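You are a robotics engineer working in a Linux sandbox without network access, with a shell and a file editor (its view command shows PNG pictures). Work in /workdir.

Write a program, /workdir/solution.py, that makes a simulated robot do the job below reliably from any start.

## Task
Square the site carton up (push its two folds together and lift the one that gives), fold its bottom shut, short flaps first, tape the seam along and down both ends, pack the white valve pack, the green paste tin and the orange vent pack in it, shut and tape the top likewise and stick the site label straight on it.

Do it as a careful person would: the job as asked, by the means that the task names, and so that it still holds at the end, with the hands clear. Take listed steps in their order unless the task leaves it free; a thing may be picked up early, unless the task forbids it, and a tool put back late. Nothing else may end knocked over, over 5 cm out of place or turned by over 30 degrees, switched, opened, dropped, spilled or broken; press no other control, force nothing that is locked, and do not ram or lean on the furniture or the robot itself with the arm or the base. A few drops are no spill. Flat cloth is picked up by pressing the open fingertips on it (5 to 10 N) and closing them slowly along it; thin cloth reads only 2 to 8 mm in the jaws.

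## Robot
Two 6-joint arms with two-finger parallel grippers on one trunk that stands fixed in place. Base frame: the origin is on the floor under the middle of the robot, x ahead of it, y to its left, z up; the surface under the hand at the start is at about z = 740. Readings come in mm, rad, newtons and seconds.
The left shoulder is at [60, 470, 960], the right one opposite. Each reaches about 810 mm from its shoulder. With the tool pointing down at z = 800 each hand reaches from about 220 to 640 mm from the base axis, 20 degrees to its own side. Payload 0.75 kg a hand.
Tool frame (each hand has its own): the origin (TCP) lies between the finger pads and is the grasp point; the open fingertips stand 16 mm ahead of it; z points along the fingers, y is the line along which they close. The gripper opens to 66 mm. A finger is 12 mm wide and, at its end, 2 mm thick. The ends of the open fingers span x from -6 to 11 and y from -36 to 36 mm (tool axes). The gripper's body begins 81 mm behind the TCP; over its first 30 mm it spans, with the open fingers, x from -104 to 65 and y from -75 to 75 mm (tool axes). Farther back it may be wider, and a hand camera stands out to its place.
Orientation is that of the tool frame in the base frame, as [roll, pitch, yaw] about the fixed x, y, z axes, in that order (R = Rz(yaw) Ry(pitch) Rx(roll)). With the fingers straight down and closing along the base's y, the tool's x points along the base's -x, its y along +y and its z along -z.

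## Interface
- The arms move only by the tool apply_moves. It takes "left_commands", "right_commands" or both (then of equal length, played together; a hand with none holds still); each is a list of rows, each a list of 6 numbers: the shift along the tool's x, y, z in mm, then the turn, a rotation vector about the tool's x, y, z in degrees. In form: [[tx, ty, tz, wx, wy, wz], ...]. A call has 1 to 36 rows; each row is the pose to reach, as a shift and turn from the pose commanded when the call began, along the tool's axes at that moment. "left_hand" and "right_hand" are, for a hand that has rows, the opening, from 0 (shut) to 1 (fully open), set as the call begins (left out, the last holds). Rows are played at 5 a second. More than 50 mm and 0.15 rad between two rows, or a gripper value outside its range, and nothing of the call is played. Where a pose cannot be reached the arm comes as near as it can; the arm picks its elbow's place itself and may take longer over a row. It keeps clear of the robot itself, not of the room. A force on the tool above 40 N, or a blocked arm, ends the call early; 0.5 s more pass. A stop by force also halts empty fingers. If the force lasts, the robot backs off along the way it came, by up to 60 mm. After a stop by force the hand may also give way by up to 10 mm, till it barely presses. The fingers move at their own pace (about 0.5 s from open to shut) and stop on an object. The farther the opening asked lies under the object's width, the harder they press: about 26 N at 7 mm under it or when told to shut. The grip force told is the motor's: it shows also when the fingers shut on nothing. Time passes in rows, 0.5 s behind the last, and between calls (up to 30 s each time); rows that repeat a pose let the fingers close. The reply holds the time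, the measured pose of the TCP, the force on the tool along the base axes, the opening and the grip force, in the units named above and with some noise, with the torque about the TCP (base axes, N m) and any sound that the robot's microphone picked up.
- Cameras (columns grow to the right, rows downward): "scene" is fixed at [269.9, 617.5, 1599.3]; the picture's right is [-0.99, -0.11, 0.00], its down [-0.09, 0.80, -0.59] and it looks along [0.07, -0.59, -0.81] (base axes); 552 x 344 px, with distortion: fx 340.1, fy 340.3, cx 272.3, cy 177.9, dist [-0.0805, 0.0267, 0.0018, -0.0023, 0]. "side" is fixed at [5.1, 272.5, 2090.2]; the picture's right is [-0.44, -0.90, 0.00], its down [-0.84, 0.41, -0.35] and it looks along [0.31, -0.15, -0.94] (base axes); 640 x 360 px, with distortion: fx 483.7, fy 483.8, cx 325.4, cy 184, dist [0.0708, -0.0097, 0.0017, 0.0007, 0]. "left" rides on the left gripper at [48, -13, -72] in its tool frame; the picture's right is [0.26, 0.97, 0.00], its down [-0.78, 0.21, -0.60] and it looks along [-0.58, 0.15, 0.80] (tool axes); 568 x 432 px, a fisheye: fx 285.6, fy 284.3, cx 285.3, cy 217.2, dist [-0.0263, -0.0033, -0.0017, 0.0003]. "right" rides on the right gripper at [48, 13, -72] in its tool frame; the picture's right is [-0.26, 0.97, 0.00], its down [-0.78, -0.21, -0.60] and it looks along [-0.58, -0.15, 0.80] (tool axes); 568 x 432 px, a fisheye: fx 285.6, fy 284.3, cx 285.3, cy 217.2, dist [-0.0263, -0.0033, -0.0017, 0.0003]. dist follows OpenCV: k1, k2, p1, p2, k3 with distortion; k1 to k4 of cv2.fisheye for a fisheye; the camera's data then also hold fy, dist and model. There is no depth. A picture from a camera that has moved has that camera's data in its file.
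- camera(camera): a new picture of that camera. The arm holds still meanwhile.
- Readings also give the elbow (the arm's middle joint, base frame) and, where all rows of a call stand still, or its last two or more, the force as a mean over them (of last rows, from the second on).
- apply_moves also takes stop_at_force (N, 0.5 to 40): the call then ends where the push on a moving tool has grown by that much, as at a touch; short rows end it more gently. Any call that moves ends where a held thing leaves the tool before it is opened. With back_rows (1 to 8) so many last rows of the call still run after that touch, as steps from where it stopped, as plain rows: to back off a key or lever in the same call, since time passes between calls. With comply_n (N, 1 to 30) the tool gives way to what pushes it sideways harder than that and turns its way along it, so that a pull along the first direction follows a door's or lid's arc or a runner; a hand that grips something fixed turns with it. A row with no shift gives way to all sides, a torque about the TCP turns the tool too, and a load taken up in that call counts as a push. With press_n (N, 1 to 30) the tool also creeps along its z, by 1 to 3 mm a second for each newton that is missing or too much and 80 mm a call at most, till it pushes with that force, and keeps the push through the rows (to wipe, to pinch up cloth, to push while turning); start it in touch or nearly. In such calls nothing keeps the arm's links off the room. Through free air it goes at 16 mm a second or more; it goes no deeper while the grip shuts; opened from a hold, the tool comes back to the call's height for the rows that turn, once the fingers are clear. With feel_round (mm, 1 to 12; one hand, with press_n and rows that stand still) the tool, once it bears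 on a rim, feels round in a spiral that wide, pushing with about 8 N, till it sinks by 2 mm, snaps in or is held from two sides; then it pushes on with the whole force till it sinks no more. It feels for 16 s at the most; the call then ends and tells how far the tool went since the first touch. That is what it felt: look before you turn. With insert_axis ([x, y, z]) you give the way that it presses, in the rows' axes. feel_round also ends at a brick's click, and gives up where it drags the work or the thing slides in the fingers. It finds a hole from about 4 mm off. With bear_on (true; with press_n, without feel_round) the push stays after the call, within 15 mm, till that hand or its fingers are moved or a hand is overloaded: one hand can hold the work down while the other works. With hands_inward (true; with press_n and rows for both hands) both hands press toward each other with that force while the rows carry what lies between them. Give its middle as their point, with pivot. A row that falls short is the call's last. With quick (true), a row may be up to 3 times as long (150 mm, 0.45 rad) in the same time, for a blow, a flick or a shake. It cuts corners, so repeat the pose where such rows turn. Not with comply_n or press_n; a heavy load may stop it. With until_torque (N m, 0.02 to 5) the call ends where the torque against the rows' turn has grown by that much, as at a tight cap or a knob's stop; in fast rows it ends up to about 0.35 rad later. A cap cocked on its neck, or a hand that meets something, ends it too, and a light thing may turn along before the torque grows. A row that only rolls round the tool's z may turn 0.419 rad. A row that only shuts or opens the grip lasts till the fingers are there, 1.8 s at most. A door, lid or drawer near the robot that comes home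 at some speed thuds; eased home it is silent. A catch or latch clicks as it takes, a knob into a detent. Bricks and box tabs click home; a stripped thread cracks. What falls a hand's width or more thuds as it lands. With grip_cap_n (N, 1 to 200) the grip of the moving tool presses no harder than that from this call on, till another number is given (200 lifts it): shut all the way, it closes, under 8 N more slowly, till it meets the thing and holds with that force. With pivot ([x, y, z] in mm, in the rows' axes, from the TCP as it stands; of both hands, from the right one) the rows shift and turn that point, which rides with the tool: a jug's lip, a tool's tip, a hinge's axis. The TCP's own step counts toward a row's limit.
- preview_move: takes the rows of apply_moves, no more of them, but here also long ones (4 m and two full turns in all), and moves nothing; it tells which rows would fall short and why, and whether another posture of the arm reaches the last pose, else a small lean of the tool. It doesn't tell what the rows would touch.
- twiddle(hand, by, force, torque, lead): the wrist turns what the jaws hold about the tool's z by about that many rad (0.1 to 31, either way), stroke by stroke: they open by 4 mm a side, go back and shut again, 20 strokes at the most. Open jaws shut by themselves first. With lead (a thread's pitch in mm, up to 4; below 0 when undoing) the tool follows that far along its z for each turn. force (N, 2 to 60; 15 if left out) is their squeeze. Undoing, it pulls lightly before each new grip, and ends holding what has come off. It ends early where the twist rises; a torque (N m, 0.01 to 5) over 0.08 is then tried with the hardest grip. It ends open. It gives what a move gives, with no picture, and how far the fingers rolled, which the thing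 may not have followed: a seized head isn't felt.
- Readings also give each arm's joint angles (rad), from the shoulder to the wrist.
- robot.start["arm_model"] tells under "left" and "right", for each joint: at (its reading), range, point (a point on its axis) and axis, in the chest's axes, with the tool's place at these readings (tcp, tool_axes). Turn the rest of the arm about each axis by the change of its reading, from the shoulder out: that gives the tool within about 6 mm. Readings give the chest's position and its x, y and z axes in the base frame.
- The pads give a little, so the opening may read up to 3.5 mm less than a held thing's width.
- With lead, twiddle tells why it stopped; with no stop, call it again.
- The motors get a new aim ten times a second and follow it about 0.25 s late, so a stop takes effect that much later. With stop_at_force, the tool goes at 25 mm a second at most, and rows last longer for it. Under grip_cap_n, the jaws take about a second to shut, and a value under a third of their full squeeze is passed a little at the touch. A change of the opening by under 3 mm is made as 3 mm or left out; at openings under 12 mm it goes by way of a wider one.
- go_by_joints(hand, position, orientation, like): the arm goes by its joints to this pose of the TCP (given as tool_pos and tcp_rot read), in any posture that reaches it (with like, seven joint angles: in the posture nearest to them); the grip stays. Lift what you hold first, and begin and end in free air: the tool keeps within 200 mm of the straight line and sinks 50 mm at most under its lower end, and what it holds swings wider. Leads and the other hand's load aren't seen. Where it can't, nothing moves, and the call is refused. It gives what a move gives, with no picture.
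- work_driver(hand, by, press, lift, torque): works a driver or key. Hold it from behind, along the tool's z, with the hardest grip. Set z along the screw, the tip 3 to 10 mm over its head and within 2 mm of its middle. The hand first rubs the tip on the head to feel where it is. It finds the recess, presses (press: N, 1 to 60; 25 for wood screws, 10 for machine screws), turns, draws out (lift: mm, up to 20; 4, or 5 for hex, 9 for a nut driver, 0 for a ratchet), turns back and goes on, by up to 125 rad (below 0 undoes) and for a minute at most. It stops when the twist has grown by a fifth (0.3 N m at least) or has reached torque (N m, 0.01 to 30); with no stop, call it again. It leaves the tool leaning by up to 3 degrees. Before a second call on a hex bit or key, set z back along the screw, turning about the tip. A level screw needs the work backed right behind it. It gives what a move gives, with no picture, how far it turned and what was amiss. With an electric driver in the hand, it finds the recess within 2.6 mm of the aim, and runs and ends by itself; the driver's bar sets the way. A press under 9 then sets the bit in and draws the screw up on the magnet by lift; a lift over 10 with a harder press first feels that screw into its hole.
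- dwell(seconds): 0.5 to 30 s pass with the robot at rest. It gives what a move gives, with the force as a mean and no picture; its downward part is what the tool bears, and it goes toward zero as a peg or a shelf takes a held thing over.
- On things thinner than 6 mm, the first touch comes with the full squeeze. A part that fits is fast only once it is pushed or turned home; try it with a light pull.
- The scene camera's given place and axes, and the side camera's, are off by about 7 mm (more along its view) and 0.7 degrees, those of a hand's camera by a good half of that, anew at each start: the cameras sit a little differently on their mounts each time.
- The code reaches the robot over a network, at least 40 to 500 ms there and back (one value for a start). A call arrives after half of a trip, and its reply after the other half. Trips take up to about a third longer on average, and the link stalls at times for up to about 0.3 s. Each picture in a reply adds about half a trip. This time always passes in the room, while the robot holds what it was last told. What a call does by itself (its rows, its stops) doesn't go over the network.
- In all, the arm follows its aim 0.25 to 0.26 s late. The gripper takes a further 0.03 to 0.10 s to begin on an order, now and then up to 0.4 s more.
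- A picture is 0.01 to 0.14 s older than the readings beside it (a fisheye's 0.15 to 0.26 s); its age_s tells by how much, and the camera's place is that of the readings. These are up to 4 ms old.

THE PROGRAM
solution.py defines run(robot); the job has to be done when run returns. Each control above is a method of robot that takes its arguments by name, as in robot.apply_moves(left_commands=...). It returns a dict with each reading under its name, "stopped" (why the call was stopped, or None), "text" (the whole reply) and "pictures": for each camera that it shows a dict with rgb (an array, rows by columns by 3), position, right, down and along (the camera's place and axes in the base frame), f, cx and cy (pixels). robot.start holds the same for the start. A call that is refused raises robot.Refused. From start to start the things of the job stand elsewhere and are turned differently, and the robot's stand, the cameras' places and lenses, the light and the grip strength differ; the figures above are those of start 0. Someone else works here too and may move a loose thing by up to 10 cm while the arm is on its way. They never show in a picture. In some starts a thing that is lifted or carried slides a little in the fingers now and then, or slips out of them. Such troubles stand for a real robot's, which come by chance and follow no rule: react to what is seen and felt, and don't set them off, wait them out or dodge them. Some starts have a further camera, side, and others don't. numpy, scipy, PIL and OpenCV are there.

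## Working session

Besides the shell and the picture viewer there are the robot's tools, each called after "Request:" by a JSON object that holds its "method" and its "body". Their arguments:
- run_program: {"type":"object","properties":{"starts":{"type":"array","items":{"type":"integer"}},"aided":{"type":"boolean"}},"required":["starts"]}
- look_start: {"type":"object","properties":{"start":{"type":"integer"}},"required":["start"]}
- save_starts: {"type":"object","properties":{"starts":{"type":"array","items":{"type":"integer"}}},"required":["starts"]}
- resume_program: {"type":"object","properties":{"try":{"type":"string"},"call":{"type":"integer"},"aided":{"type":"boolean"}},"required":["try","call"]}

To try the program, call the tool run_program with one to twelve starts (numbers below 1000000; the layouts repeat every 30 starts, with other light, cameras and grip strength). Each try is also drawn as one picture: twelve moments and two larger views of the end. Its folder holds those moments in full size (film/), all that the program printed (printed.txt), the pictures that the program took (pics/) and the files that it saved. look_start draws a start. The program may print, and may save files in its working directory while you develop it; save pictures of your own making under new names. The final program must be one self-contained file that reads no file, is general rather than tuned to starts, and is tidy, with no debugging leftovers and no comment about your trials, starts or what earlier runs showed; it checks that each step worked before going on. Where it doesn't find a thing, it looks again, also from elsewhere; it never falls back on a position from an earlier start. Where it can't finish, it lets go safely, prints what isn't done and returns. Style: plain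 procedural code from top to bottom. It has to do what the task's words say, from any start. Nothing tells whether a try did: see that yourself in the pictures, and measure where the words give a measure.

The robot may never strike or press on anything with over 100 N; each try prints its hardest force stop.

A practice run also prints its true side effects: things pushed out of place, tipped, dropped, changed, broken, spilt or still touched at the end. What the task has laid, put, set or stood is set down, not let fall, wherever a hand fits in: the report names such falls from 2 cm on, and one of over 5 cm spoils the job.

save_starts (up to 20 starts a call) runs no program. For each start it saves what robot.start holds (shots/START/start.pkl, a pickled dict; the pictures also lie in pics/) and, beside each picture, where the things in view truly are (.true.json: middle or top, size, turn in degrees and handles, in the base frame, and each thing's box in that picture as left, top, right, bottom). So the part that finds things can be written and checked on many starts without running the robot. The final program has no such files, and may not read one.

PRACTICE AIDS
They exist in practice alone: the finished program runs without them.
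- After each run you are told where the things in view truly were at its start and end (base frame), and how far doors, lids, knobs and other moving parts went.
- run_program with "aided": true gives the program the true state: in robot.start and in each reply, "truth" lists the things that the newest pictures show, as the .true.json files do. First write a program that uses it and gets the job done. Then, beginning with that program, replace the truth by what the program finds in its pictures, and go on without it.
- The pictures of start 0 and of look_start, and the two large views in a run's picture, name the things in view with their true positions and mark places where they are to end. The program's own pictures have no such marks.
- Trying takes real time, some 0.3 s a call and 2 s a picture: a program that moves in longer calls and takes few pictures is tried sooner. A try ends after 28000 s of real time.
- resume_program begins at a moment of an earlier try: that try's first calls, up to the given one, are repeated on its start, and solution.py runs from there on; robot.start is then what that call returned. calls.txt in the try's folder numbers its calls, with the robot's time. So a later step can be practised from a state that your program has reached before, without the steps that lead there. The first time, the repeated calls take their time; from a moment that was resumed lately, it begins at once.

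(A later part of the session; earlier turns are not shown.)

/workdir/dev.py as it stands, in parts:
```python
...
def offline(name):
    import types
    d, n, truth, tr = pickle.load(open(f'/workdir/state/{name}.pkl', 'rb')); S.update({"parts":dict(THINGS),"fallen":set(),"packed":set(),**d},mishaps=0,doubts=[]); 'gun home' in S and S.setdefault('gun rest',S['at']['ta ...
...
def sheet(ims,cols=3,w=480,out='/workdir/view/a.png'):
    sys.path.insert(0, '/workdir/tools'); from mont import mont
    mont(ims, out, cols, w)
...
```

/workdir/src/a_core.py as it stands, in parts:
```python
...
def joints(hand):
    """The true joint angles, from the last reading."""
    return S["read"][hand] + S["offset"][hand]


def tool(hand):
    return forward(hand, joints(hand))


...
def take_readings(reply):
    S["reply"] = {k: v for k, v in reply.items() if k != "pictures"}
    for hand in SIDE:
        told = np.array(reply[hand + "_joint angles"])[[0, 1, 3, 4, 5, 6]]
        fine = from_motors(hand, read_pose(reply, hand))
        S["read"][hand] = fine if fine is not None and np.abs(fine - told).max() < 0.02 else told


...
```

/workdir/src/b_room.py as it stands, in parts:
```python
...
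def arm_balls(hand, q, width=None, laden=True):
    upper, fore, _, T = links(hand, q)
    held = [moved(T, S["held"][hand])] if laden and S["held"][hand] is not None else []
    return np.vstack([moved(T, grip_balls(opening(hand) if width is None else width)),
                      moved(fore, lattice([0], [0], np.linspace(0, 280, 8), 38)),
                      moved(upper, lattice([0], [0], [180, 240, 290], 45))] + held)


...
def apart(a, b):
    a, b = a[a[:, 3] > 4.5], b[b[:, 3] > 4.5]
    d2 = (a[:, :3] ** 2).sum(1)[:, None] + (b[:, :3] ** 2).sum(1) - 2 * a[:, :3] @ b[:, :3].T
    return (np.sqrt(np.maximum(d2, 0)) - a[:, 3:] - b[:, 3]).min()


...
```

```bash
cd /workdir && cat tools/hit.py; sed -n '/^ 2[6-9][0-9]/p' runs/092_start1005/log.txt | cut -c1-190 | head; sed -n '288,296p' runs/092_start1005/trace.txt; echo; sed -n '/^ 4[89][0-9]/p;/^ 5[0-6][0-9]/p' runs/092_start1005/log.txt | cut -c1-170; sed -n '500,512p;552,559p' runs/092_start1005/trace.txt
```

```text
"""nearest hand part to each thing at some calls: hit.py TRY:STEP:hand:call,call"""
import sys; sys.path.insert(0,'/workdir')
from dev import *
for a in sys.argv[1:]:
    tr,step,hand,calls=a.split(':'); n=int(tr.split('start')[1]); T=offline(f's{n}_{step}')
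    for c in calls.split(','):
        r=pickle.load(open(f'/workdir/runs/{tr}/replies/{c}.pkl','rb'))[1]; take_readings(r)
        W=tool(hand); b=arm_balls(hand,joints(hand),laden=False); F=S['at']['feeder']
        print(tr,c,'tcp in feeder',at(inv(F),W[:3,3]).round(),'axes x,y,z',(inv(F)@W)[:3,:3].T.round(1).tolist(),'w',opening(hand),'F',force(hand),r[hand+'_moment'])
        for k,bl in enumerate(S['room']['feeder']):
            d=np.array([distance(x[None],[bl]) for x in b]); i=d.argmin()
            print('    block',k,'%.0f'%d[i],'tool pt',at(inv(W),b[i,:3]).round(),b[i,3],'feeder pt',at(inv(F),b[i,:3]).round())
    t=T['label feeder']; print('   truth',t['size'],at(inv(F),mine(t['centre'])), T['site label']['size'],at(inv(F),mine(T['site label']['centre'])))
 261 fold_short share 0.93 K [ 393. -160.  867.] -40 err [ 0.3 -0.7 -0.1] [-0.   0.   0.2] upper [72.  1. 71. -2.] true [73.  0. 74. -1.] shear -2/-3
 280 fold_back_flap share 0.87 K [ 397. -158.  866.] -39 err [1.2 0.1 0.7] [-0.1 -0.1 -0.1] upper [88. 63. 87. -2.] true [88. 64. 88. -1.] shear -0/-1
 294   [stopped: stopped in row 5 (left hand): the force on the tool passed its limit at 40 N (the readings first_sight/travel ]
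 294 Mishap: stopped in row 5 (left hand): the force on the tool passed its limit at 40 N (the readings are from after the stop); the commanded pose is now the measured one
 294    AT travel:160 < first_sight:17 < peer:25 < see_carton:121 < fold_front_flap:83 < shut_end:127 < attempt:79
288 apply_ fold_front_flap:78  L4 [345. -79. 934.] F[0. 0. 2.] w2.3 R4 [ 414. -168.  961.] F[-4. -4.  5.] w66.1 
289 apply_ fold_front_flap:79  L3 [345. -79. 934.] F[0. 0. 2.] w14.8 
290 apply_ withdraw:173  L8 [293. -60. 935.] F[ 2. -9. -4.] w14.4 
291 apply_ fold_front_flap:81  R5 [ 413. -162.  948.] F[ 2.  4. 16.] w65.4 
292 apply_ fold_front_flap:82  R4 [ 412. -162.  944.] F[ 3.  3. 15.] w65.4 
293 apply_ travel:160  L8 [341. -24. 959.] F[ -2. -19. -20.] w66.1 
294 apply_ travel:160  L14 [375.   5. 956.] F[ 0. -5.  2.] w66.1 
295 camera attempt:84 scene 
296 dwell let_go:35  

 495 pack valve pack True [300. 141.] 48 err [-0.5 -0.7] -0.0
 499 take_good valve pack True [299. 142.] 47 err [ 0.6 -1.2] 0.5
 509   [stopped: stopped in row 10 (right hand): the force on the tool passed its limit at 40 N (the readin attempt/pack ]
 509 Mishap: stopped in row 10 (right hand): the force on the tool passed its limit at 40 N (the readings are from after the stop); the commanded pose is now the measured
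 509    AT pack:43 < attempt:79
 529 place_carton share 0.84 K [ 468. -251.  792.] -56 err [ 1.1 -0.4  0.8] [ 0.1  0.1 -0.1] upper [ 1.  1. -0.  1.] true [ 0.  1. -0.  0.] shear -0/0
 545 place_carton share 0.85 K [ 473. -274.  791.] -54 err [ 1.1 -0.4  1.1] [ 0.  -0.   0.2] upper [-0.  1.  0.  1.] true [ 0.  0. -0.  0.] shear -0/0
 551 pack valve pack True [299. 143.] 48 err [-1.  -0.7] -0.3
 555 take_good valve pack True [297. 143.] 48 err [ 0.3 -0.6] 0.1
 558   [stopped: stopped in row 5 (right hand): the held thing left the tool; the commanded pose is now the pack/take_good ]
 558 Mishap: stopped in row 5 (right hand): the held thing left the tool; the commanded pose is now the measured one
 558    AT take_good:54 < pack:34 < attempt:79
500 apply_ take_good:45  R8 [320. 143. 778.] F[ -6. -15.   2.] w65.7 
501 apply_ take_good:46  R1 [320. 143. 777.] F[-4. -9.  4.] w65.7 
502 apply_ take_good:47  R8 [321. 144. 776.] F[-4. -9.  3.] w47.5 
503 apply_ take_good:54  R5 [320. 141. 793.] F[ 3.  9. -8.] w47.5 
504 apply_ travel:160  R17 [ 466. -100. 1103.] F[9. 9. 0.] w47.5 
505 apply_ travel:160  R10 [ 490. -272.  972.] F[ 9.  3. -2.] w47.5 
506 apply_ pack:40  R14 [ 501. -266.  837.] F[-1. -0.  1.] w47.5 
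507 apply_ pack:41  R1 [ 500. -263.  834.] F[-6. -2. -0.] w47.5 
508 apply_ pack:42  R15 [ 484. -228.  830.] F[ 2. -3.  8.] w48.6 
509 apply_ pack:43  R10 [ 484. -220.  825.] F[-1. -0.  2.] w52.1 
510 camera attempt:84 scene 
511 dwell let_go:35  
512 apply_ let_go:47  L3 [254. 223. 968.] F[-2.  0. -1.] w64.6 
552 apply_ travel:160  R4 [289.  43. 911.] F[-4. -8. -0.] w65.7 
553 apply_ travel:160  R5 [302. 125. 832.] F[ -4. -12.   2.] w65.7 
554 dwell still_there:57  
555 camera still_there:57 right 
556 apply_ take_good:45  R9 [318. 144. 777.] F[ -5. -16.   3.] w65.7 
557 apply_ take_good:47  R8 [319. 145. 777.] F[ -4. -12.   2.] w47.5 
558 apply_ take_good:54  R5 [319. 145. 804.] F[-1. -5. -1.] w26.2 
559 camera attempt:84 scene 
```

```bash
cd /workdir && sed -n 1,135p src/k_fold.py
```

```text
# ---------------------------------------------------------------- folding an end shut

def folded(box, **angles_by_side):
    upper = box["upper"].copy()
    for name, angle in angles_by_side.items():
        upper[SIDES.index(name)] = angle
    return dict(box, upper=upper)


def fold_short(side, over):
    """Pinch a short flap, roll it inward, and press it so far over that it stays nearly flat."""
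    box = S["carton"]
    start = box["upper"][side]

    def on(angle, tilt=0, width=34):
        return finger_on(box, side, angle, tilt, width, np.interp(angle, [90, 150], [52, 42]))

    if start < 45:
        travel(R, backed(on(start, start, BOARD), 50), grip={R: 40})
        follow({R: [on(start, start, BOARD)]}, 60)
        settle({R: on(start, start, BOARD)})
        pinch(R)
        follow({R: [on(a, a, BOARD) for a in np.linspace(start, 58, 7)[1:]]}, 70)
        for angle, tilt, width in ((64, 48, 11), (71, 35, 20), (80, 18, 28), (90, 0, 34)):
            follow({R: [on(angle, tilt, width)]}, 60, grip={R: width})
        if opening(R) > 36:
            raise Trouble("the short flap has jammed between the fingers")
    else:
        travel(R, shifted(on(start), 50 * Z), grip={R: 34})
        follow({R: [on(start)]}, 50)
    follow({R: [on(a) for a in np.linspace(90, over, 4)]}, 50)
    follow({R: [on(a) for a in np.linspace(over, over - 62, 4)[1:]]}, 50)
    withdraw(R, 0, 100)
    see_carton(folded(box, **{SIDES[side]: over / 2 + 3}), play_mm=22, flaps=(6, 6, 6, 6))


def fold_back_flap():
    """The right hand wedges both short flaps down, and the left one rolls the back flap over them."""
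    box = S["carton"]
    grip, start = plan_pinch(box)[1], box["upper"][BACK]
    travel(L, backed(end_pinch(box, start, *grip), 55), grip={L: 36})
    follow({L: [end_pinch(box, start, *grip)]}, 60)
    settle({L: end_pinch(box, start, *grip)})
    pinch(L)
    if max(box["upper"][[BACK, FRONT]]) < 20 or min(box["upper"][[NEAR, FAR]]) < 80:
        follow({L: [end_pinch(box, a, *grip) for a in (start / 2, 0)]}, 50)
        travel(R, wedge(box, 55), grip={R: 66})
        settle({R: wedge(box, 55)})
        follow({R: [wedge(box, -18)]}, 40)
        follow({L: [end_pinch(box, a, *grip) for a in (12, 25, 38)]}, 50)
        set_grip(R, 44)
        follow({R: [wedge(box, 90)]}, 80)
        start = 38
    follow({L: [end_pinch(box, a, *grip) for a in np.linspace(start, 64, 5)[1:]]}, 50)
    box = see_carton(folded(box, far=88, back=62, near=88), (R,), flaps=(5, 10, 5, 10))
    if box["upper"][BACK] < 50:
        raise Trouble("the back flap has not gone over the short ones")


def fold_front_flap():
    """One right finger pushes the front flap over while the other takes the back flap over from the left hand."""
    box = S["carton"]

    def on(angle):
        return finger_on(box, FRONT, angle, 0, 64, 55)

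    start, inward = box["upper"][FRONT], box["K"][:3, 1]
    outside = shifted(on(start), -16 * inward)
    travel(R, shifted(outside, 45 * Z), grip={R: 64})
    follow({R: [outside]}, 60)
    rest, newtons = tool(L), 2.5
    for angle in np.interp((0.15, 0.3, 0.5, 0.7, 0.85), (0, 1), (start, 68)):
        push = newtons * cosd(angle) * inward
        follow({R: [shifted(on(angle), 2 * push)]}, 50, push={R: push, L: -push})
        newtons = np.clip(newtons + (tool(L) - rest)[:3, 3] @ inward / 6, 0, 7)
    follow({R: [shifted(on(68), 5 * inward)]}, 50, push={R: -2 * Z, L: 0 * Z})
    set_grip(L, 14)
    withdraw(L, 55, 0, 50)
    follow({R: [on(79), on(90)]}, 40, push={R: -2 * Z})
    bear({R: -6 * Z})
    box = see_carton(folded(box, far=90, back=80, near=90, front=82), (L,), 20, (0, 5, 0, 5))
    hold_shut()
    ease_off(R, 60)
    box = see_carton(dict(box, upper=np.array(SHUT, float)), (R,))
    if at(inv(box["K"]) @ tool(L), TIP)[2] > HEIGHT / 2 + 9:
        raise Trouble("the long flaps do not lie flat")


def hold_shut():
    K = S["carton"]["K"]
    press_down(L, on_top(K, -70, 0, 0, *plan_near_hold(K)[1]), 8, 36)


def press_down(hand, T, newtons, width):
    travel(hand, shifted(T, 25 * Z), grip={hand: width})
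    follow({hand: [T]}, 40, push={hand: 0 * Z})
    bear({hand: -newtons * Z})


def ease_off(hand, rise):
    bear({hand: 0 * Z})
    withdraw(hand, 0, rise)


def shut_end(over, anew=False):
    """Fold the upper end shut, short flaps first; the left hand stays on it."""
    box = S["carton"]
    if anew or S["mishaps"]:
        sprung = [dict(box, upper=np.array(upper, float)) for upper in
                  (OPEN, (0, 0, 70, 0), (70, 0, 70, 0), (87, 25, 87, 0), (87, 45, 87, 45), SHUT)]
        see_carton(box, flaps=(15, 15, 15, 15), others=sprung)
    elif min(box["lower"]) > 80:
        see_carton(box)
    S["work"] = plan_work(box["K"][2, 3] - BENCH, CARTON)
    if min(S["carton"]["upper"]) > 80:
        return hold_shut()
    for side in (NEAR, NEAR, NEAR, FAR, FAR, FAR):
        if S["carton"]["upper"][side] < 64:
            place_carton(rate_work, seen=True)
            fold_short(side, over)
    if min(S["carton"]["upper"][[NEAR, FAR]]) < 58:
        raise Trouble("the short flaps do not stay down")
    place_carton(lambda K: rate_work(K) - 4 * max(0, yaw_of(K) - yaw_of(S["work"]) - 3), seen=True)
    fold_back_flap()
    fold_front_flap()


# ---------------------------------------------------------------- taping

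def roll(stops, speed=25):
    """Lead the gun's roller through stops (x, z, pitch, push along x, push along z) in the plane of the seam.

    Wherever the roller has come to bear on a face, that face is from then on reckoned to lie where it was felt."""
```

```bash
cd /workdir && cat > tools/pic.py <<'E'
"""pic.py TRY call,call ... : sheet of recorded pictures"""
import sys; sys.path.insert(0,'/workdir')
from dev import *
ims=[]
for tr,calls in zip(sys.argv[1::2],sys.argv[2::2]):
  for c in calls.split(','):
    r=pickle.load(open(f'/workdir/runs/{tr}/replies/{c}.pkl','rb'))[1]
    for k,p in r['pictures'].items():
        im=p['rgb'][:,:,::-1].copy(); ims.append(cv2.resize(im if k=='scene' else cv2.rotate(im,cv2.ROTATE_180),(600,420)))
sheet(ims,min(3,len(ims)),int(os.environ.get('W',560)))
E
python3 tools/pic.py 092_start1005 295,510,559; sed -n '/^ 29[5-9]/p;/^ 3[0-5][0-9]/p' runs/092_start1005/log.txt | cut -c1-190 | head -5
cat > /tmp/a.py <<'E'
import sys; sys.path.insert(0,'/workdir')
from dev import *
offline('s1005_4')
for c in (290,292,293,294):
    r=pickle.load(open(f'/workdir/runs/092_start1005/replies/{c}.pkl','rb'))[1]; take_readings(r)
    a,b=arm_balls(L,joints(L)),arm_balls(R,joints(R))
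    print(c,np.degrees(joints(L)).round(),tool(L)[:3,:3].T.round(1).tolist(),'apart',apart(a,b),r['left_moment'],r['right_force'],r['right_tool_pos'])
E
python3 /tmp/a.py
```

```text
 308 shut_end share 0.74 K [ 402. -144.  866.] -50 err [0.6 0.3 0.4] [0.  0.1 0.1] upper [87. 42. 85. 42.] true [87. 41. 86. 46.] shear 0/0
 318 fold_back_flap share 0.92 K [ 402. -143.  866.] -50 err [ 0.7 -0.2  0.9] [ 0.4 -0.5  0.3] upper [88. 62. 87. 47.] true [88. 62. 88. 45.] shear -0/-0
 335 fold_front_flap share 0.90 K [ 404. -142.  866.] -49 err [-1.2  1.7  0.1] [-0.1 -0.   0.5] upper [90. 80. 90. 86.] true [89. 78. 89. 84.] shear 0/0
 346 fold_front_flap share 0.93 K [ 402. -142.  866.] -48 err [0.9 0.8 0.3] [0.1 0.  0.3] upper [90. 90. 90. 90.] true [90. 90. 90. 90.] shear 0/1
 346 CHECKPOINT s1005_5 092_start1005 346
290 [  84.   37.   91. -100.   64.   60.] [[0.3, 0.9, -0.4], [0.3, 0.3, 0.9], [0.9, -0.4, -0.2]] apart 120.04653183304788 [0.0, -0.1, -0.05] [-5.0, -3.2, 4.7] [410.9, -164.0, 960.2]
292 [  85.   37.   91. -100.   64.   60.] [[0.3, 0.9, -0.4], [0.3, 0.3, 0.9], [0.9, -0.4, -0.2]] apart 115.10954576165858 [0.02, -0.1, -0.03] [2.7, 2.8, 15.2] [412.2, -162.4, 944.2]
293 [ 78.  36.  77. -70.  71.  61.] [[-0.3, 0.7, -0.6], [0.3, 0.7, 0.7], [0.9, 0.0, -0.4]] apart 83.61738521300762 [0.1, 0.03, -0.33] [6.2, 2.5, 16.9] [422.6, -167.6, 949.5]
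294 [ 72.  35.  71. -57.  73.  58.] [[-0.5, 0.6, -0.6], [0.3, 0.8, 0.5], [0.8, 0.1, -0.6]] apart 59.004264260363215 [0.03, 0.08, 0.14] [-0.5, 1.0, 3.1] [421.4, -169.7, 945.2]
```

View /workdir/view/a.png

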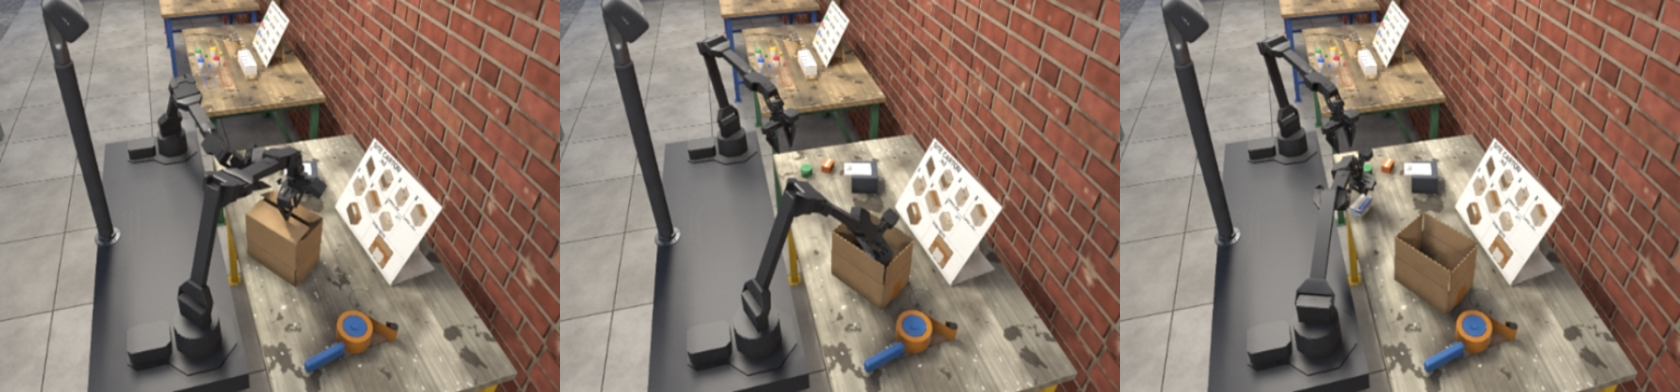

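```bash
cd /workdir && sed -n 1,125p src/i_goods.py; grep -n "def stowing" -B22 -A22 src/*.py | cut -d- -f3- | cut -c1-170; grep -n "def plan_packing" -A18 src/*.py | cut -d- -f3-; grep "share" runs/092_start1005/log.txt | awk '$1>440 && $1<500'
```

```text
# ---------------------------------------------------------------- handling the goods and the gun

BENCH_LENGTH = 1300.0


def on_bench(balls, inset):
    x, y = balls[:, 0], balls[:, 1]
    return x.min() > S["edge"] + inset and S["left edge"] - BENCH_LENGTH + inset < y.min() and y.max() < S["left edge"] - inset


def good_balls(name, T):
    return outline(shape(name, T)[:1], 20)


def spread_for(name):
    return min(66, size_of(name)[1] + 17)


def rate_grip(hand, name, T, grip):
    """How well a hand takes a good that stands at T."""
    return margin(hand, [backed(T @ grip, 60), T @ grip, shifted(T @ grip, 30 * Z)], ("bench", name), spread_for(name))


def grips_for(name, T, tightest=3):
    """The hands and grips that can take a good at T; awkward ones only if no plain one has room."""
    slide, rated = {"valve pack": 22, "paste tin": 6, "vent pack": 9}[name], []
    for depth, roll, along in product((15, 11), (0, 10, -10), (0, slide, -slide)):
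        for lean, hand, heading in product((0, 24, 12, 36, 48), (L, R), headings(name)):
            grip = good_grip(name, heading, lean, along, roll, depth)
            rated.append((rate_grip(hand, name, T, grip) - abs(roll) / 3 + (depth - 15) / 2, hand, grip))
        if sum(rating > 12 for rating, hand, _ in rated if hand == L) > 3:
            break
    least = max(min(12, max(rating for rating, hand, _ in rated if hand == L) - 4), tightest)
    return sum(([(hand, grip) for rating, h, grip in rated if h == hand and rating > least][:12] for hand in SIDE), [])


def take_good(hand, name, grip):
    """Pick a good up, where it has just been seen. Returns the tool's pose in its frame."""
    travel(hand, backed(S["at"][name] @ grip, 60), grip={hand: spread_for(name)})
    if not still_there(name, hand):
        raise Trouble(f"the {name} is no longer where it was")
    T = S["at"][name] @ grip
    follow({hand: [backed(T, 25), T]}, 50)
    settle({hand: T})
    if np.abs(set_grip(hand, 0, 8, grip_cap_n=10) + 1 - np.array(size_of(name)[1:])).min() > 5:
        raise Trouble(f"the {name} was not caught squarely")
    taken = inv(S["at"][name]) @ tool(hand)
    taken = taken @ pose((inv(taken) @ grip)[1, 3] * Y)
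    del S["room"][name]
    carry(hand, good_balls(name, inv(taken)), 1.0)
    S["in hand"] = (hand, name, taken)
    follow({hand: [shifted(T, 30 * Z)]}, 50)
    return taken


def check_hold():
    hand, name, _ = S["in hand"]
    if opening(hand) < 12:
        raise Trouble(f"the {name} has slipped out of the fingers")


def release():
    """Open the hand that holds a thing, which is then where the hand has brought it."""
    hand, name, taken = S.pop("in hand")
    T = tool(hand) @ inv(taken)
    set_grip(hand, 54 if name == "tape gun" else spread_for(name), grip_cap_n=200)
    carry(hand)
    note(name, placed(*T[:2, 3], yaw_of(T)))


def set_down(place):
    """Lower the thing in the hand onto the bench, and lift the hand off."""
    hand, _, taken = S["in hand"]
    T = place @ taken
    check_hold()
    follow({hand: [shifted(T, 8 * Z)]}, 50)
    if (tool(hand) - T)[2, 3] < 14:
        follow({hand: [shifted(T, -1 * Z)]}, 20, push={hand: -1.5 * Z})
    release()
    follow({hand: [shifted(T, 65 * Z)]}, 70)
    set_grip(hand, 66, 1)


def move_good(name, suits, tightest=3):
    """Take a good to the nearest free place that suits. False if no hand can do so at present."""
    T, things = S["at"][name], room(("bench", "stand", name))
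    grips = grips_for(name, T, tightest)
    spots = sorted(product(np.arange(S["edge"] + 40, 620, 20), range(-120, 560, 20)), key=lambda p: np.hypot(*(p - T[:2, 3])))
    for (x, y), spin in product(spots, (0, 25, -25, 50, -50, 75, -75, 100, -100, 125, -125)) if grips else ():
        place = placed(x, y, yaw_of(T) + spin)
        balls = good_balls(name, place)
        if on_bench(balls, 10) and distance(balls, things) > 30 and suits(place):
            rating, (hand, grip) = choose(lambda hand, grip: rate_grip(hand, name, place, grip), grips, 10)
            if rating >= 10:
                travel(hand, shifted(place @ take_good(hand, name, grip), 30 * Z), speed=130)
                set_down(place)
                return True
    return False


def plan_shove(name, point, way, by):
    """A hand and its poses to push a thing some mm along a way with shut fingers, from a point on its side on."""
    def poses(heading, lean, spin):
        start = tip_at(point - 24 * way, turn(heading * Z) @ axes([sind(lean), 0, -cosd(lean)], x=-X) @ turn(spin * Z))
        return [backed(start, 70), start, shifted(start, (by + 18) * way), shifted(start, by * way)]

    def rate(hand, *option):
        return worst((lambda: margin(hand, poses(*option)[:2], ("bench",), 0),
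                      lambda: margin(hand, poses(*option)[1:], ("bench", name), 0)))

    rating, (hand, *option) = choose(rate, product(SIDE, range(-90, 91, 30), (20, 35, 48), (0, 90, -90)), 7)
    return rating, hand, poses(*option)


def shove(name, hand, poses):
    travel(hand, poses[0], then=poses, grip={hand: 0})
    settle({hand: poses[0]})
    follow({hand: poses[1:]}, 30)
    note(name, shifted(S["at"][name], (poses[-1] - poses[1])[:3, 3]))
    withdraw(hand, 70, 40)
    set_grip(hand, 66, 1)


    """The left tool in the label's frame, pinching its near end."""
    return tip_at([-42, 0, 0], axes([cosd(22), 0, -sind(22)], y=-Z) @ turn(skew * Y))


def size_of(name):
    return S["parts"][name][0][0]


def good_grip(name, heading, lean, slide=0.0, roll=0.0, depth=15.0):
    """The tool in a good's frame, with the fingertips some way down its sides."""
    rotation = turn(roll * X) @ axes([sind(lean), 0, -cosd(lean)], x=-X)
    return spun(heading * Z) @ tip_at([lean / 4 + slide, 0, size_of(name)[2] - depth], rotation)


def packing_grip(name, heading=0):
    return good_grip(name, heading, 27, {"valve pack": 17, "paste tin": -3, "vent pack": 3}[name], 0, 13)


def headings(name):
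    return range(0, 360, 15) if is_round(name) else (0, 180)


src/f_poses.py:114:def stowing(K, name, middle=0.0):
    """The packing hand's ways into the carton and out again: it enters in the middle and leans toward an end."""
    end, grip = {"valve pack": -1, "paste tin": 1, "vent pack": 0}[name], packing_grip(name)

    def hand(x, y, rise, tilt):
        foot = [x + (99 + size_of(name)[2] / 2) * sind(tilt), y - grip[0, 3],
                8 - HEIGHT / 2 + rise + size_of(name)[1] / 2 * abs(sind(tilt))]
        return K @ pose(foot, turn(-tilt * Y) @ turn(90 * Z)) @ grip

    inward = [hand(middle, 18, 185, 0), hand(middle, 20, 110, 0), hand(middle, 30, 48, 0),
              hand(25 * end, 31, 26, 19 * end), hand(25 * end, 31, 3, 19 * end)]
    return inward, [hand(25 * end, 31, 35, 19 * end), hand(middle, 30, 60, 0), hand(middle, 30, 185, 0)]


def laying(K, x, height, skew):
    """The left hand with the label's near end at x over the carton's top."""
    return K @ pose([x + 42, 32, HEIGHT / 2 + height]) @ label_grip(skew)
src/g_plans.py:254:def plan_packing(skip):
    """A place for packing, far enough to the right for both hands to reach the bench beside it."""
    def rate(K):
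        return min(clearance(carton(K, lower=SHUT), skip) - 10, *(margin(R, stowing(K, name)[0], skip, 50) for name in GOODS))

    places = product((-275, -260, -245, -230), max(455, S["edge"] + 130) + np.array([0, 20, -20]), (-55, -65, -45))
    return choose(rate, [(placed(x, y, yaw, BENCH + HEIGHT / 2),) for y, x, yaw in places])[1][0]


def plan_work(height, skip):
    return choose(lambda K: worst((lambda: rate_work(K, skip), lambda: plan_label(K, skip)[0] if height < HEIGHT else 99)),
                  work_places(height))[1][0]
 449 turn_over share 0.87 K [ 397. -130.  792.] -129 err [-0.7 -0.1  0.2] [0.  0.  0.2] upper [-2.  2.  2.  0.] true [ 0.  1. -0.  0.] shear -0/0
 455 place_carton share 0.89 K [ 397. -129.  792.] -129 err [-0.4 -0.3  0.1] [0.1 0.1 0.2] upper [-1.  2.  2.  0.] true [ 0.  1. -0.  0.] shear 0/0
 469 place_carton share 0.84 K [ 477. -273.  792.] -53 err [ 1.3 -0.5  0.7] [-0. -0.  0.] upper [ 0.  2.  0. -1.] true [ 0.  1. -0.  0.] shear 0/0
```

```bash
cd /workdir && cat > tools/tr.py <<'E'
"""tr.py TRY name first last: the truth of a thing over some calls"""
import sys,pickle
tr,name,a,b=sys.argv[1:5]
for c in range(int(a),int(b)+1):
    k,r=pickle.load(open(f'/workdir/runs/{tr}/replies/{c}.pkl','rb'))
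    if k=='camera':
        for t in r.get('truth') or []:
            if name in t['name']: print(c,t['name'],t['centre'],t['yaw'],'tilt',t.get('tilt'))
E
python3 tools/tr.py 092_start1005 valve 499 600 | awk '!s[$5$6$7$8$10]++'; grep " pack:\|take_good:54" runs/092_start1005/trace.txt | sed -n '7,14p'; grep " pack:\|take_good:54" runs/092_start1022/trace.txt | grep " R" | head -7; sed -n '405,412p' runs/092_start1019/trace.txt;  python3 tools/tr.py 092_start1019 valve 400 415 | tail -2
```

```text
499 white valve pack [302.0, 136.0, 759.0] -133.0 tilt 0
510 white valve pack [475.0, -219.0, 795.0] -156.0 tilt 52
526 white valve pack [300.0, 138.0, 759.0] -133.0 tilt 0
559 white valve pack [299.0, 135.0, 759.0] -133.0 tilt 0
508 apply_ pack:42  R15 [ 484. -228.  830.] F[ 2. -3.  8.] w48.6 
509 apply_ pack:43  R10 [ 484. -220.  825.] F[-1. -0.  2.] w52.1 
558 apply_ take_good:54  R5 [319. 145. 804.] F[-1. -5. -1.] w26.2 
614 apply_ take_good:54  R5 [317. 139. 794.] F[ 2.  7. -8.] w47.5 
617 apply_ pack:38  R1 [ 486. -275.  970.] F[ 6.  3. -4.] w47.5 
618 apply_ pack:40  R14 [ 493. -264.  834.] F[-1. -1.  1.] w47.5 
619 apply_ pack:41  R1 [ 496. -268.  833.] F[-4. -2. -0.] w47.5 
620 apply_ pack:42  R16 [ 473. -223.  823.] F[-4. -2.  2.] w47.5 
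429 apply_ take_good:54  R5 [384. 123. 808.] F[ 8. 15. -8.] w47.5 
432 apply_ pack:38  R1 [ 494. -257.  978.] F[4. 0. 1.] w47.5 
433 apply_ pack:40  R14 [ 504. -251.  843.] F[1. 1. 2.] w47.5 
434 apply_ pack:41  R1 [ 505. -251.  839.] F[-1. -2.  1.] w47.5 
435 apply_ pack:42  R16 [ 480. -210.  826.] F[0. 1. 1.] w47.5 
436 apply_ pack:43  R7 [ 481. -210.  806.] F[-2. -1.  8.] w47.5 
438 apply_ pack:48  R24 [ 505. -250.  977.] F[ 1.  0. -6.] w65.5 
405 camera still_there:57 left 
406 apply_ take_good:45  L9 [413. 253. 785.] F[-4.  4.  4.] w65.7 
407 apply_ take_good:46  L1 [412. 248. 782.] F[-4.  5.  2.] w65.7 
408 apply_ take_good:46  L1 [410. 253. 782.] F[ 4. -5. -5.] w65.7 
409 apply_ take_good:46  L1 [413. 250. 784.] F[ 1. -1. -6.] w65.7 
410 apply_ take_good:47  L8 [414. 249. 785.] F[ 3. -3.  1.] w47.5 
411 apply_ take_good:54  L5 [410. 253. 812.] F[ 0. -0.  1.] w23.8 
412 camera attempt:84 scene 
405 white valve pack [399.0, 242.0, 759.0] -149.0 tilt 0
412 white valve pack [399.0, 243.0, 759.0] -148.0 tilt 0
```

```bash
cd /workdir && sed -n '189,207p' runs/092_start21/trace.txt | grep -v travel; sed -n '/^ 1[89][0-9]/p;/^ 2[0-9][0-9]/p' runs/092_start21/log.txt | cut -c1-150; sed -n '266,283p' runs/092_start21/trace.txt | grep "fold_over.* [LR][0-9]"
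```

```text
190 apply_ fold_over:113  L15 [ 409. -123.  760.] F[-6. 12.  4.] w0.0 
193 apply_ fold_over:115  R7 [ 387. -486.  821.] F[ 5. -4. -5.] w24.3 
194 apply_ fold_over:117  R22 [ 398. -381.  900.] F[  2. -13.   0.] w25.3 
195 apply_ fold_over:119  R4 [ 398. -380.  900.] F[ -1. -14.  16.] w25.4 
196 apply_ fold_over:120  L11 [411. -73. 851.] F[  6. -11.  -4.] w0.0 
197 apply_ fold_over:121  R12 [ 391. -352.  895.] F[ 1.  0. -0.] w23.1 
198 apply_ fold_over:121  L10 [411. -75. 862.] F[  6. -11.  -4.] w0.0 R10 [ 396. -318.  895.] F[-6. -1.  1.] w23.1 
201 dwell first_sight:18  
202 camera first_sight:18 left 
203 dwell fold_over:124  
204 camera fold_over:124 right 
205 apply_ fold_over:126  R1 [ 397. -316.  901.] F[ 1. -1. -4.] w23.1 
206 apply_ fold_over:127  R16 [ 393. -419.  890.] F[-5.  2.  1.] w23.1 
207 apply_ withdraw:173  R10 [ 391. -442.  955.] F[ 1.  0. -5.] w23.1 
 188 square_up share 0.44 K [ 394. -310.  779.] -94 err [ 0.6 -0.5 -0.3] [ 0.1 -0.1  0.2] upper [2. 1. 0. 1.] true [-0.  0.  0.  0.] shear -62/-62
 188 stop (np.float64(19.780471099140527), (35, -22, 1))
 197   [stopped: stopped in row 3 (right hand): the held thing left the tool; the commanded pose is now the square_up/fold_over ]
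 204 fork check 19 0.22 true -55.3
 213 square_up share 0.91 K [ 395. -215.  787.] -95 err [ 0.1  0.8 -0.9] [0.2 0.  0.2] upper [ 3.  2. -1. -1.] true [-0.  0.  0.  0.] shear -55/-55
 227 square_up share 0.29 K [ 395. -317.  749.] -96 err [ 0.4 -0.2 -0.3] [ 0.1 -0.   0.3] upper [-1.  1.  1.  2.] true [-0.  0. -0.  0.] shear -86/-86
 233 prepare_squaring flat carton True [ 396. -319.] -95 err [-1.2  1.3] -0.7
 239 prepare_squaring flat carton True [ 397. -319.] -94 err [-2.3  1.2] -1.8
 243 open_fold flat carton True [ 398. -322.] -95 err [-3.1  4.3] -1.1
 256   [stopped: stopped in row 5 (right hand): the held thing left the tool; the commanded pose is now the square_up/open_fold ]
 265 square_up share 0.45 K [ 394. -315.  778.] -94 err [ 0.7 -0.6 -0.9] [0.3 0.1 0.3] upper [ 3.  2. -0.  2.] true [-0.  0. -0.  0.] shear -62/-63
 265 stop (np.float64(18.86913352441536), (35, -22, 1))
 275   [stopped: stopped in row 2 (right hand): the held thing left the tool; the commanded pose is now the fold_over/travel ]
 281 fork check 14 0.94 true 14.9
 290 square_up share 0.88 K [ 403. -256.  818.] -95 err [ 0.5 -0.7 -0.3] [ 0.1 -0.   0.2] upper [-1. -2.  0. -2.] true [-0.  0. -0.  1.] shear -8/-8
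 290 CHECKPOINT s21_3 092_start21 290
 290 == 3 stand it up t=588
267 apply_ fold_over:113  L15 [ 410. -126.  759.] F[-6. 13.  4.] w0.0 
270 apply_ fold_over:115  R7 [ 384. -490.  820.] F[ 3. -2.  1.] w24.1 
271 apply_ fold_over:117  R22 [ 399. -382.  901.] F[  4. -13.  -0.] w24.0 
272 apply_ fold_over:119  R4 [ 399. -382.  900.] F[  0. -12.  18.] w24.1 
273 apply_ fold_over:120  L11 [412. -79. 852.] F[  8. -12.  -5.] w0.0 
274 apply_ fold_over:121  R12 [ 400. -321.  900.] F[-1. -1.  7.] w24.9 
282 apply_ fold_over:126  R13 [ 405. -252.  865.] F[-7. -4.  8.] w23.0 
283 apply_ fold_over:127  R17 [ 397. -349.  904.] F[-0.  0.  2.] w22.8 
```

```bash
cd /workdir && wc -l src/*.py && cat src/b_room.py
```

```text
   542 src/a_core.py
   179 src/b_room.py
    59 src/c_carton.py
   171 src/d_sight.py
   152 src/e_things.py
   130 src/f_poses.py
   265 src/g_plans.py
   132 src/h_look.py
   354 src/i_goods.py
   243 src/j_square.py
   239 src/k_fold.py
    98 src/l_pack.py
    99 src/z_run.py
  2663 total


# ---------------------------------------------------------------- keeping clear

def lattice(xs, ys, zs, radius):
    return np.array([[x, y, z, radius] for x in xs for y in ys for z in zs], float)


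FINGER = np.vstack([lattice(np.array([-1, 0, 1]) * wide + (z + 64) / 24, [r, thick - r], [z], r)
                    for z, wide, thick, r in ((14, 4, 2, 1), (4, 6, 6, 2), (-8, 9, 10, 3), (-20, 11, 14, 4),
                                              (-34, 14, 21, 5), (-48, 18, 26, 6), (-64, 18, 26, 6))])
HAND = np.vstack([lattice([-11, 11], np.linspace(-64, 64, 9), [-86], 11),
                  lattice([30, 52], [-22, 0, 22], [-80], 14),
                  lattice([-46, -65, -84, -103], [-11, 11], [-107, -125], 11),
                  lattice([0], [0], np.linspace(-125, -205, 5), 38)])


def grip_balls(width):
    """The gripper as balls (x, y, z, radius) in the tool frame."""
    finger = FINGER + [0, width / 2, 0, 0]
    return np.vstack([finger, finger * [1, -1, 1, 1], HAND])


def moved(T, balls):
    return np.column_stack([at(T, balls[:, :3]), balls[:, 3]])


def arm_balls(hand, q, width=None, laden=True):
    upper, fore, _, T = links(hand, q)
    held = [moved(T, S["held"][hand])] if laden and S["held"][hand] is not None else []
    return np.vstack([moved(T, grip_balls(opening(hand) if width is None else width)),
                      moved(fore, lattice([0], [0], np.linspace(0, 280, 8), 38)),
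                      moved(upper, lattice([0], [0], [180, 240, 290], 45))] + held)


def block(T, size, centre=(0, 0, 0)):
    return inv(T @ pose(centre)), np.asarray(size, float) / 2


def room(skip=()):
    return [b for name, blocks in S["room"].items() if name not in skip for b in blocks]


def distance(balls, blocks):
    """The least distance between some balls and some blocks."""
    if not blocks:
        return 999.0
    back, half = np.array([b[0] for b in blocks]), np.array([b[1] for b in blocks])
    d = np.abs(balls[:, :3] @ back[:, :3, :3].transpose(0, 2, 1) + back[:, None, :3, 3]) - half[:, None]
    return (np.linalg.norm(np.maximum(d, 0), axis=2) + np.minimum(d.max(2), 0) - balls[:, 3]).min()


def apart(a, b):
    a, b = a[a[:, 3] > 4.5], b[b[:, 3] > 4.5]
    d2 = (a[:, :3] ** 2).sum(1)[:, None] + (b[:, :3] ** 2).sum(1) - 2 * a[:, :3] @ b[:, :3].T
    return (np.sqrt(np.maximum(d2, 0)) - a[:, 3:] - b[:, 3]).min()


def other(hand):
    return "left" if hand == "right" else "right"


def ease(q):
    """Degrees to the nearest joint limit or stretched joint, where the wrist's counts as well."""
    return leeway(q) if q is None else min(leeway(q), np.degrees(q[4]) - 8)


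def margin(hand, poses, skip=(), width=None, beside=None, extra=()):
    """How well an arm can take a run of poses: the least of its clearance (mm) and three times its ease.

    It is to keep clear of the room, of some extra blocks and of the balls beside it."""
    path = [inverse(hand, T) for T in poses]
    least = 3 * min(ease(q) for q in path)
    if least < 0:
        return least - 50
    if len(path) > 1 and np.abs(np.diff(path, axis=0)).max() > 1.7:
        return -50.0
    blocks = room(skip) + list(extra)
    for q in path:
        balls = arm_balls(hand, q, width)
        least = min(least, distance(balls, blocks), 999 if beside is None else apart(balls, beside))
    return least


def choose(rate, options, enough=20.0):
    """The first option that is rated well enough, or else the best one; with its rating."""
    best = (-9999.0, None)
    for option in options:
        best = max(best, (rate(*option), option), key=lambda b: b[0])
        if best[0] >= enough:
            break
    return best


LEVERS = np.array([600, 600, 500, 250, 300, 150])  # mm by which the hand moves for each joint's turn by 1 rad


def route(hand, goal, skip=(), keep=25.0):
    """Corners of a way in joint angles that keeps clear of the room and the other arm."""
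    start, blocks, partner = S["aim"][hand], room(skip), arm_balls(other(hand), S["aim"][other(hand)])

    def free(q):
        balls = arm_balls(hand, q)
        return min(distance(balls, blocks), apart(balls, partner) - 10)

    ends = [(q, free(q) - 2) for q in (start, goal)]

    def passable(a, b):
        count = int(np.abs(b - a) @ LEVERS / 25) + 2
        way = np.linspace(a, b, count)
        for q in way[np.argsort(np.arange(count) * 0.618 % 1)]:
            if free(q) < min(keep, *(there + 40 * np.abs(q - end).max() for end, there in ends)):
                return False
        return True

    if passable(start, goal):
        return [start, goal]
    chance = np.random.default_rng(0)
    middles = start + np.outer(chance.uniform(0.2, 0.8, 500), goal - start)
    for middle, detour in zip(middles, np.linspace(30, 330, 500)):
        q = middle + detour * unit(chance.normal(0, 1, 6)) / LEVERS
        if ease(q) > 2 and free(q) > keep and passable(start, q) and passable(q, goal):
            return [start, q, goal]
    trees = [[[start]], [[goal]]]
    for k in range(900):
        mine, theirs = trees[k % 2], trees[1 - k % 2]
        way = mine[chance.integers(len(mine))]
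        lift = np.array([0, -0.5, -0.2, 0, 0, 0]) * chance.random()
        q = way[-1] + (theirs[0][0] - way[-1]) * chance.random() * 0.5 + lift + chance.normal(0, 0.08 + k / 2500, 6)
        if ease(q) < 2 or not passable(way[-1], q):
            continue
        mine.append(way + [q])
        for rest in sorted(theirs, key=lambda w: np.abs(w[-1] - q).sum())[:2]:
            if passable(q, rest[-1]):
                corners = mine[-1] + rest[::-1] if k % 2 == 0 else rest + mine[-1][::-1]
                short = [0]
                while short[-1] < len(corners) - 1:
                    i = short[-1]
                    short.append(next(j for j in range(len(corners) - 1, i, -1)
                                      if j == i + 1 or passable(corners[i], corners[j])))
                return [corners[i] for i in short]
    raise Trouble(f"no clear way was found for the {hand} arm")


def make_way(hand, poses):
    """Park the other arm, if it is idle and would be in the way at some poses."""
    idle = other(hand)
    if opening(idle) > 60 and not S["push"][idle].any():
        beside = arm_balls(idle, S["aim"][idle])
        if min(apart(arm_balls(hand, q), beside) for q in solved(hand, poses)) < 45:
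            travel(idle, PARKED)


def travel(hand, goal, skip=(), speed=200, then=(), **options):
    """Take an arm through free air to joint angles, or to a tool pose from which it then goes on through others."""
    if goal.shape == (4, 4):
        make_way(hand, [goal, *then])
        goal = solved(hand, [goal])[0]
    for q in route(hand, goal, skip)[1:]:
        swing({hand: q}, speed, **options)


def backed(T, by):
    return T @ pose([0, 0, -by])


def withdraw(hand, back=0.0, rise=0.0, speed=70):
    """Draw a hand back along its fingers and then lift it, as far as its joints allow."""
    T = tool(hand)
    way = [backed(T, d) for d in np.arange(5, back + 1, 5)] + [shifted(backed(T, back), d * Z) for d in np.arange(5, rise + 1, 5)]
    way = [W for W in way if leeway(inverse(hand, W)) > 1]
    if way:
        follow({hand: way}, speed)


def furnish(edge):
    """The fixed things: the bench from its front edge on, and the robot's own stand."""
    S["room"]["bench"] = [block(pose([edge + 400, 0, BENCH - 100]), [800, 2400, 200])]
    S["room"]["stand"] = [block(pose([-10, 0, 735]), [400, 1300, 200])]
```

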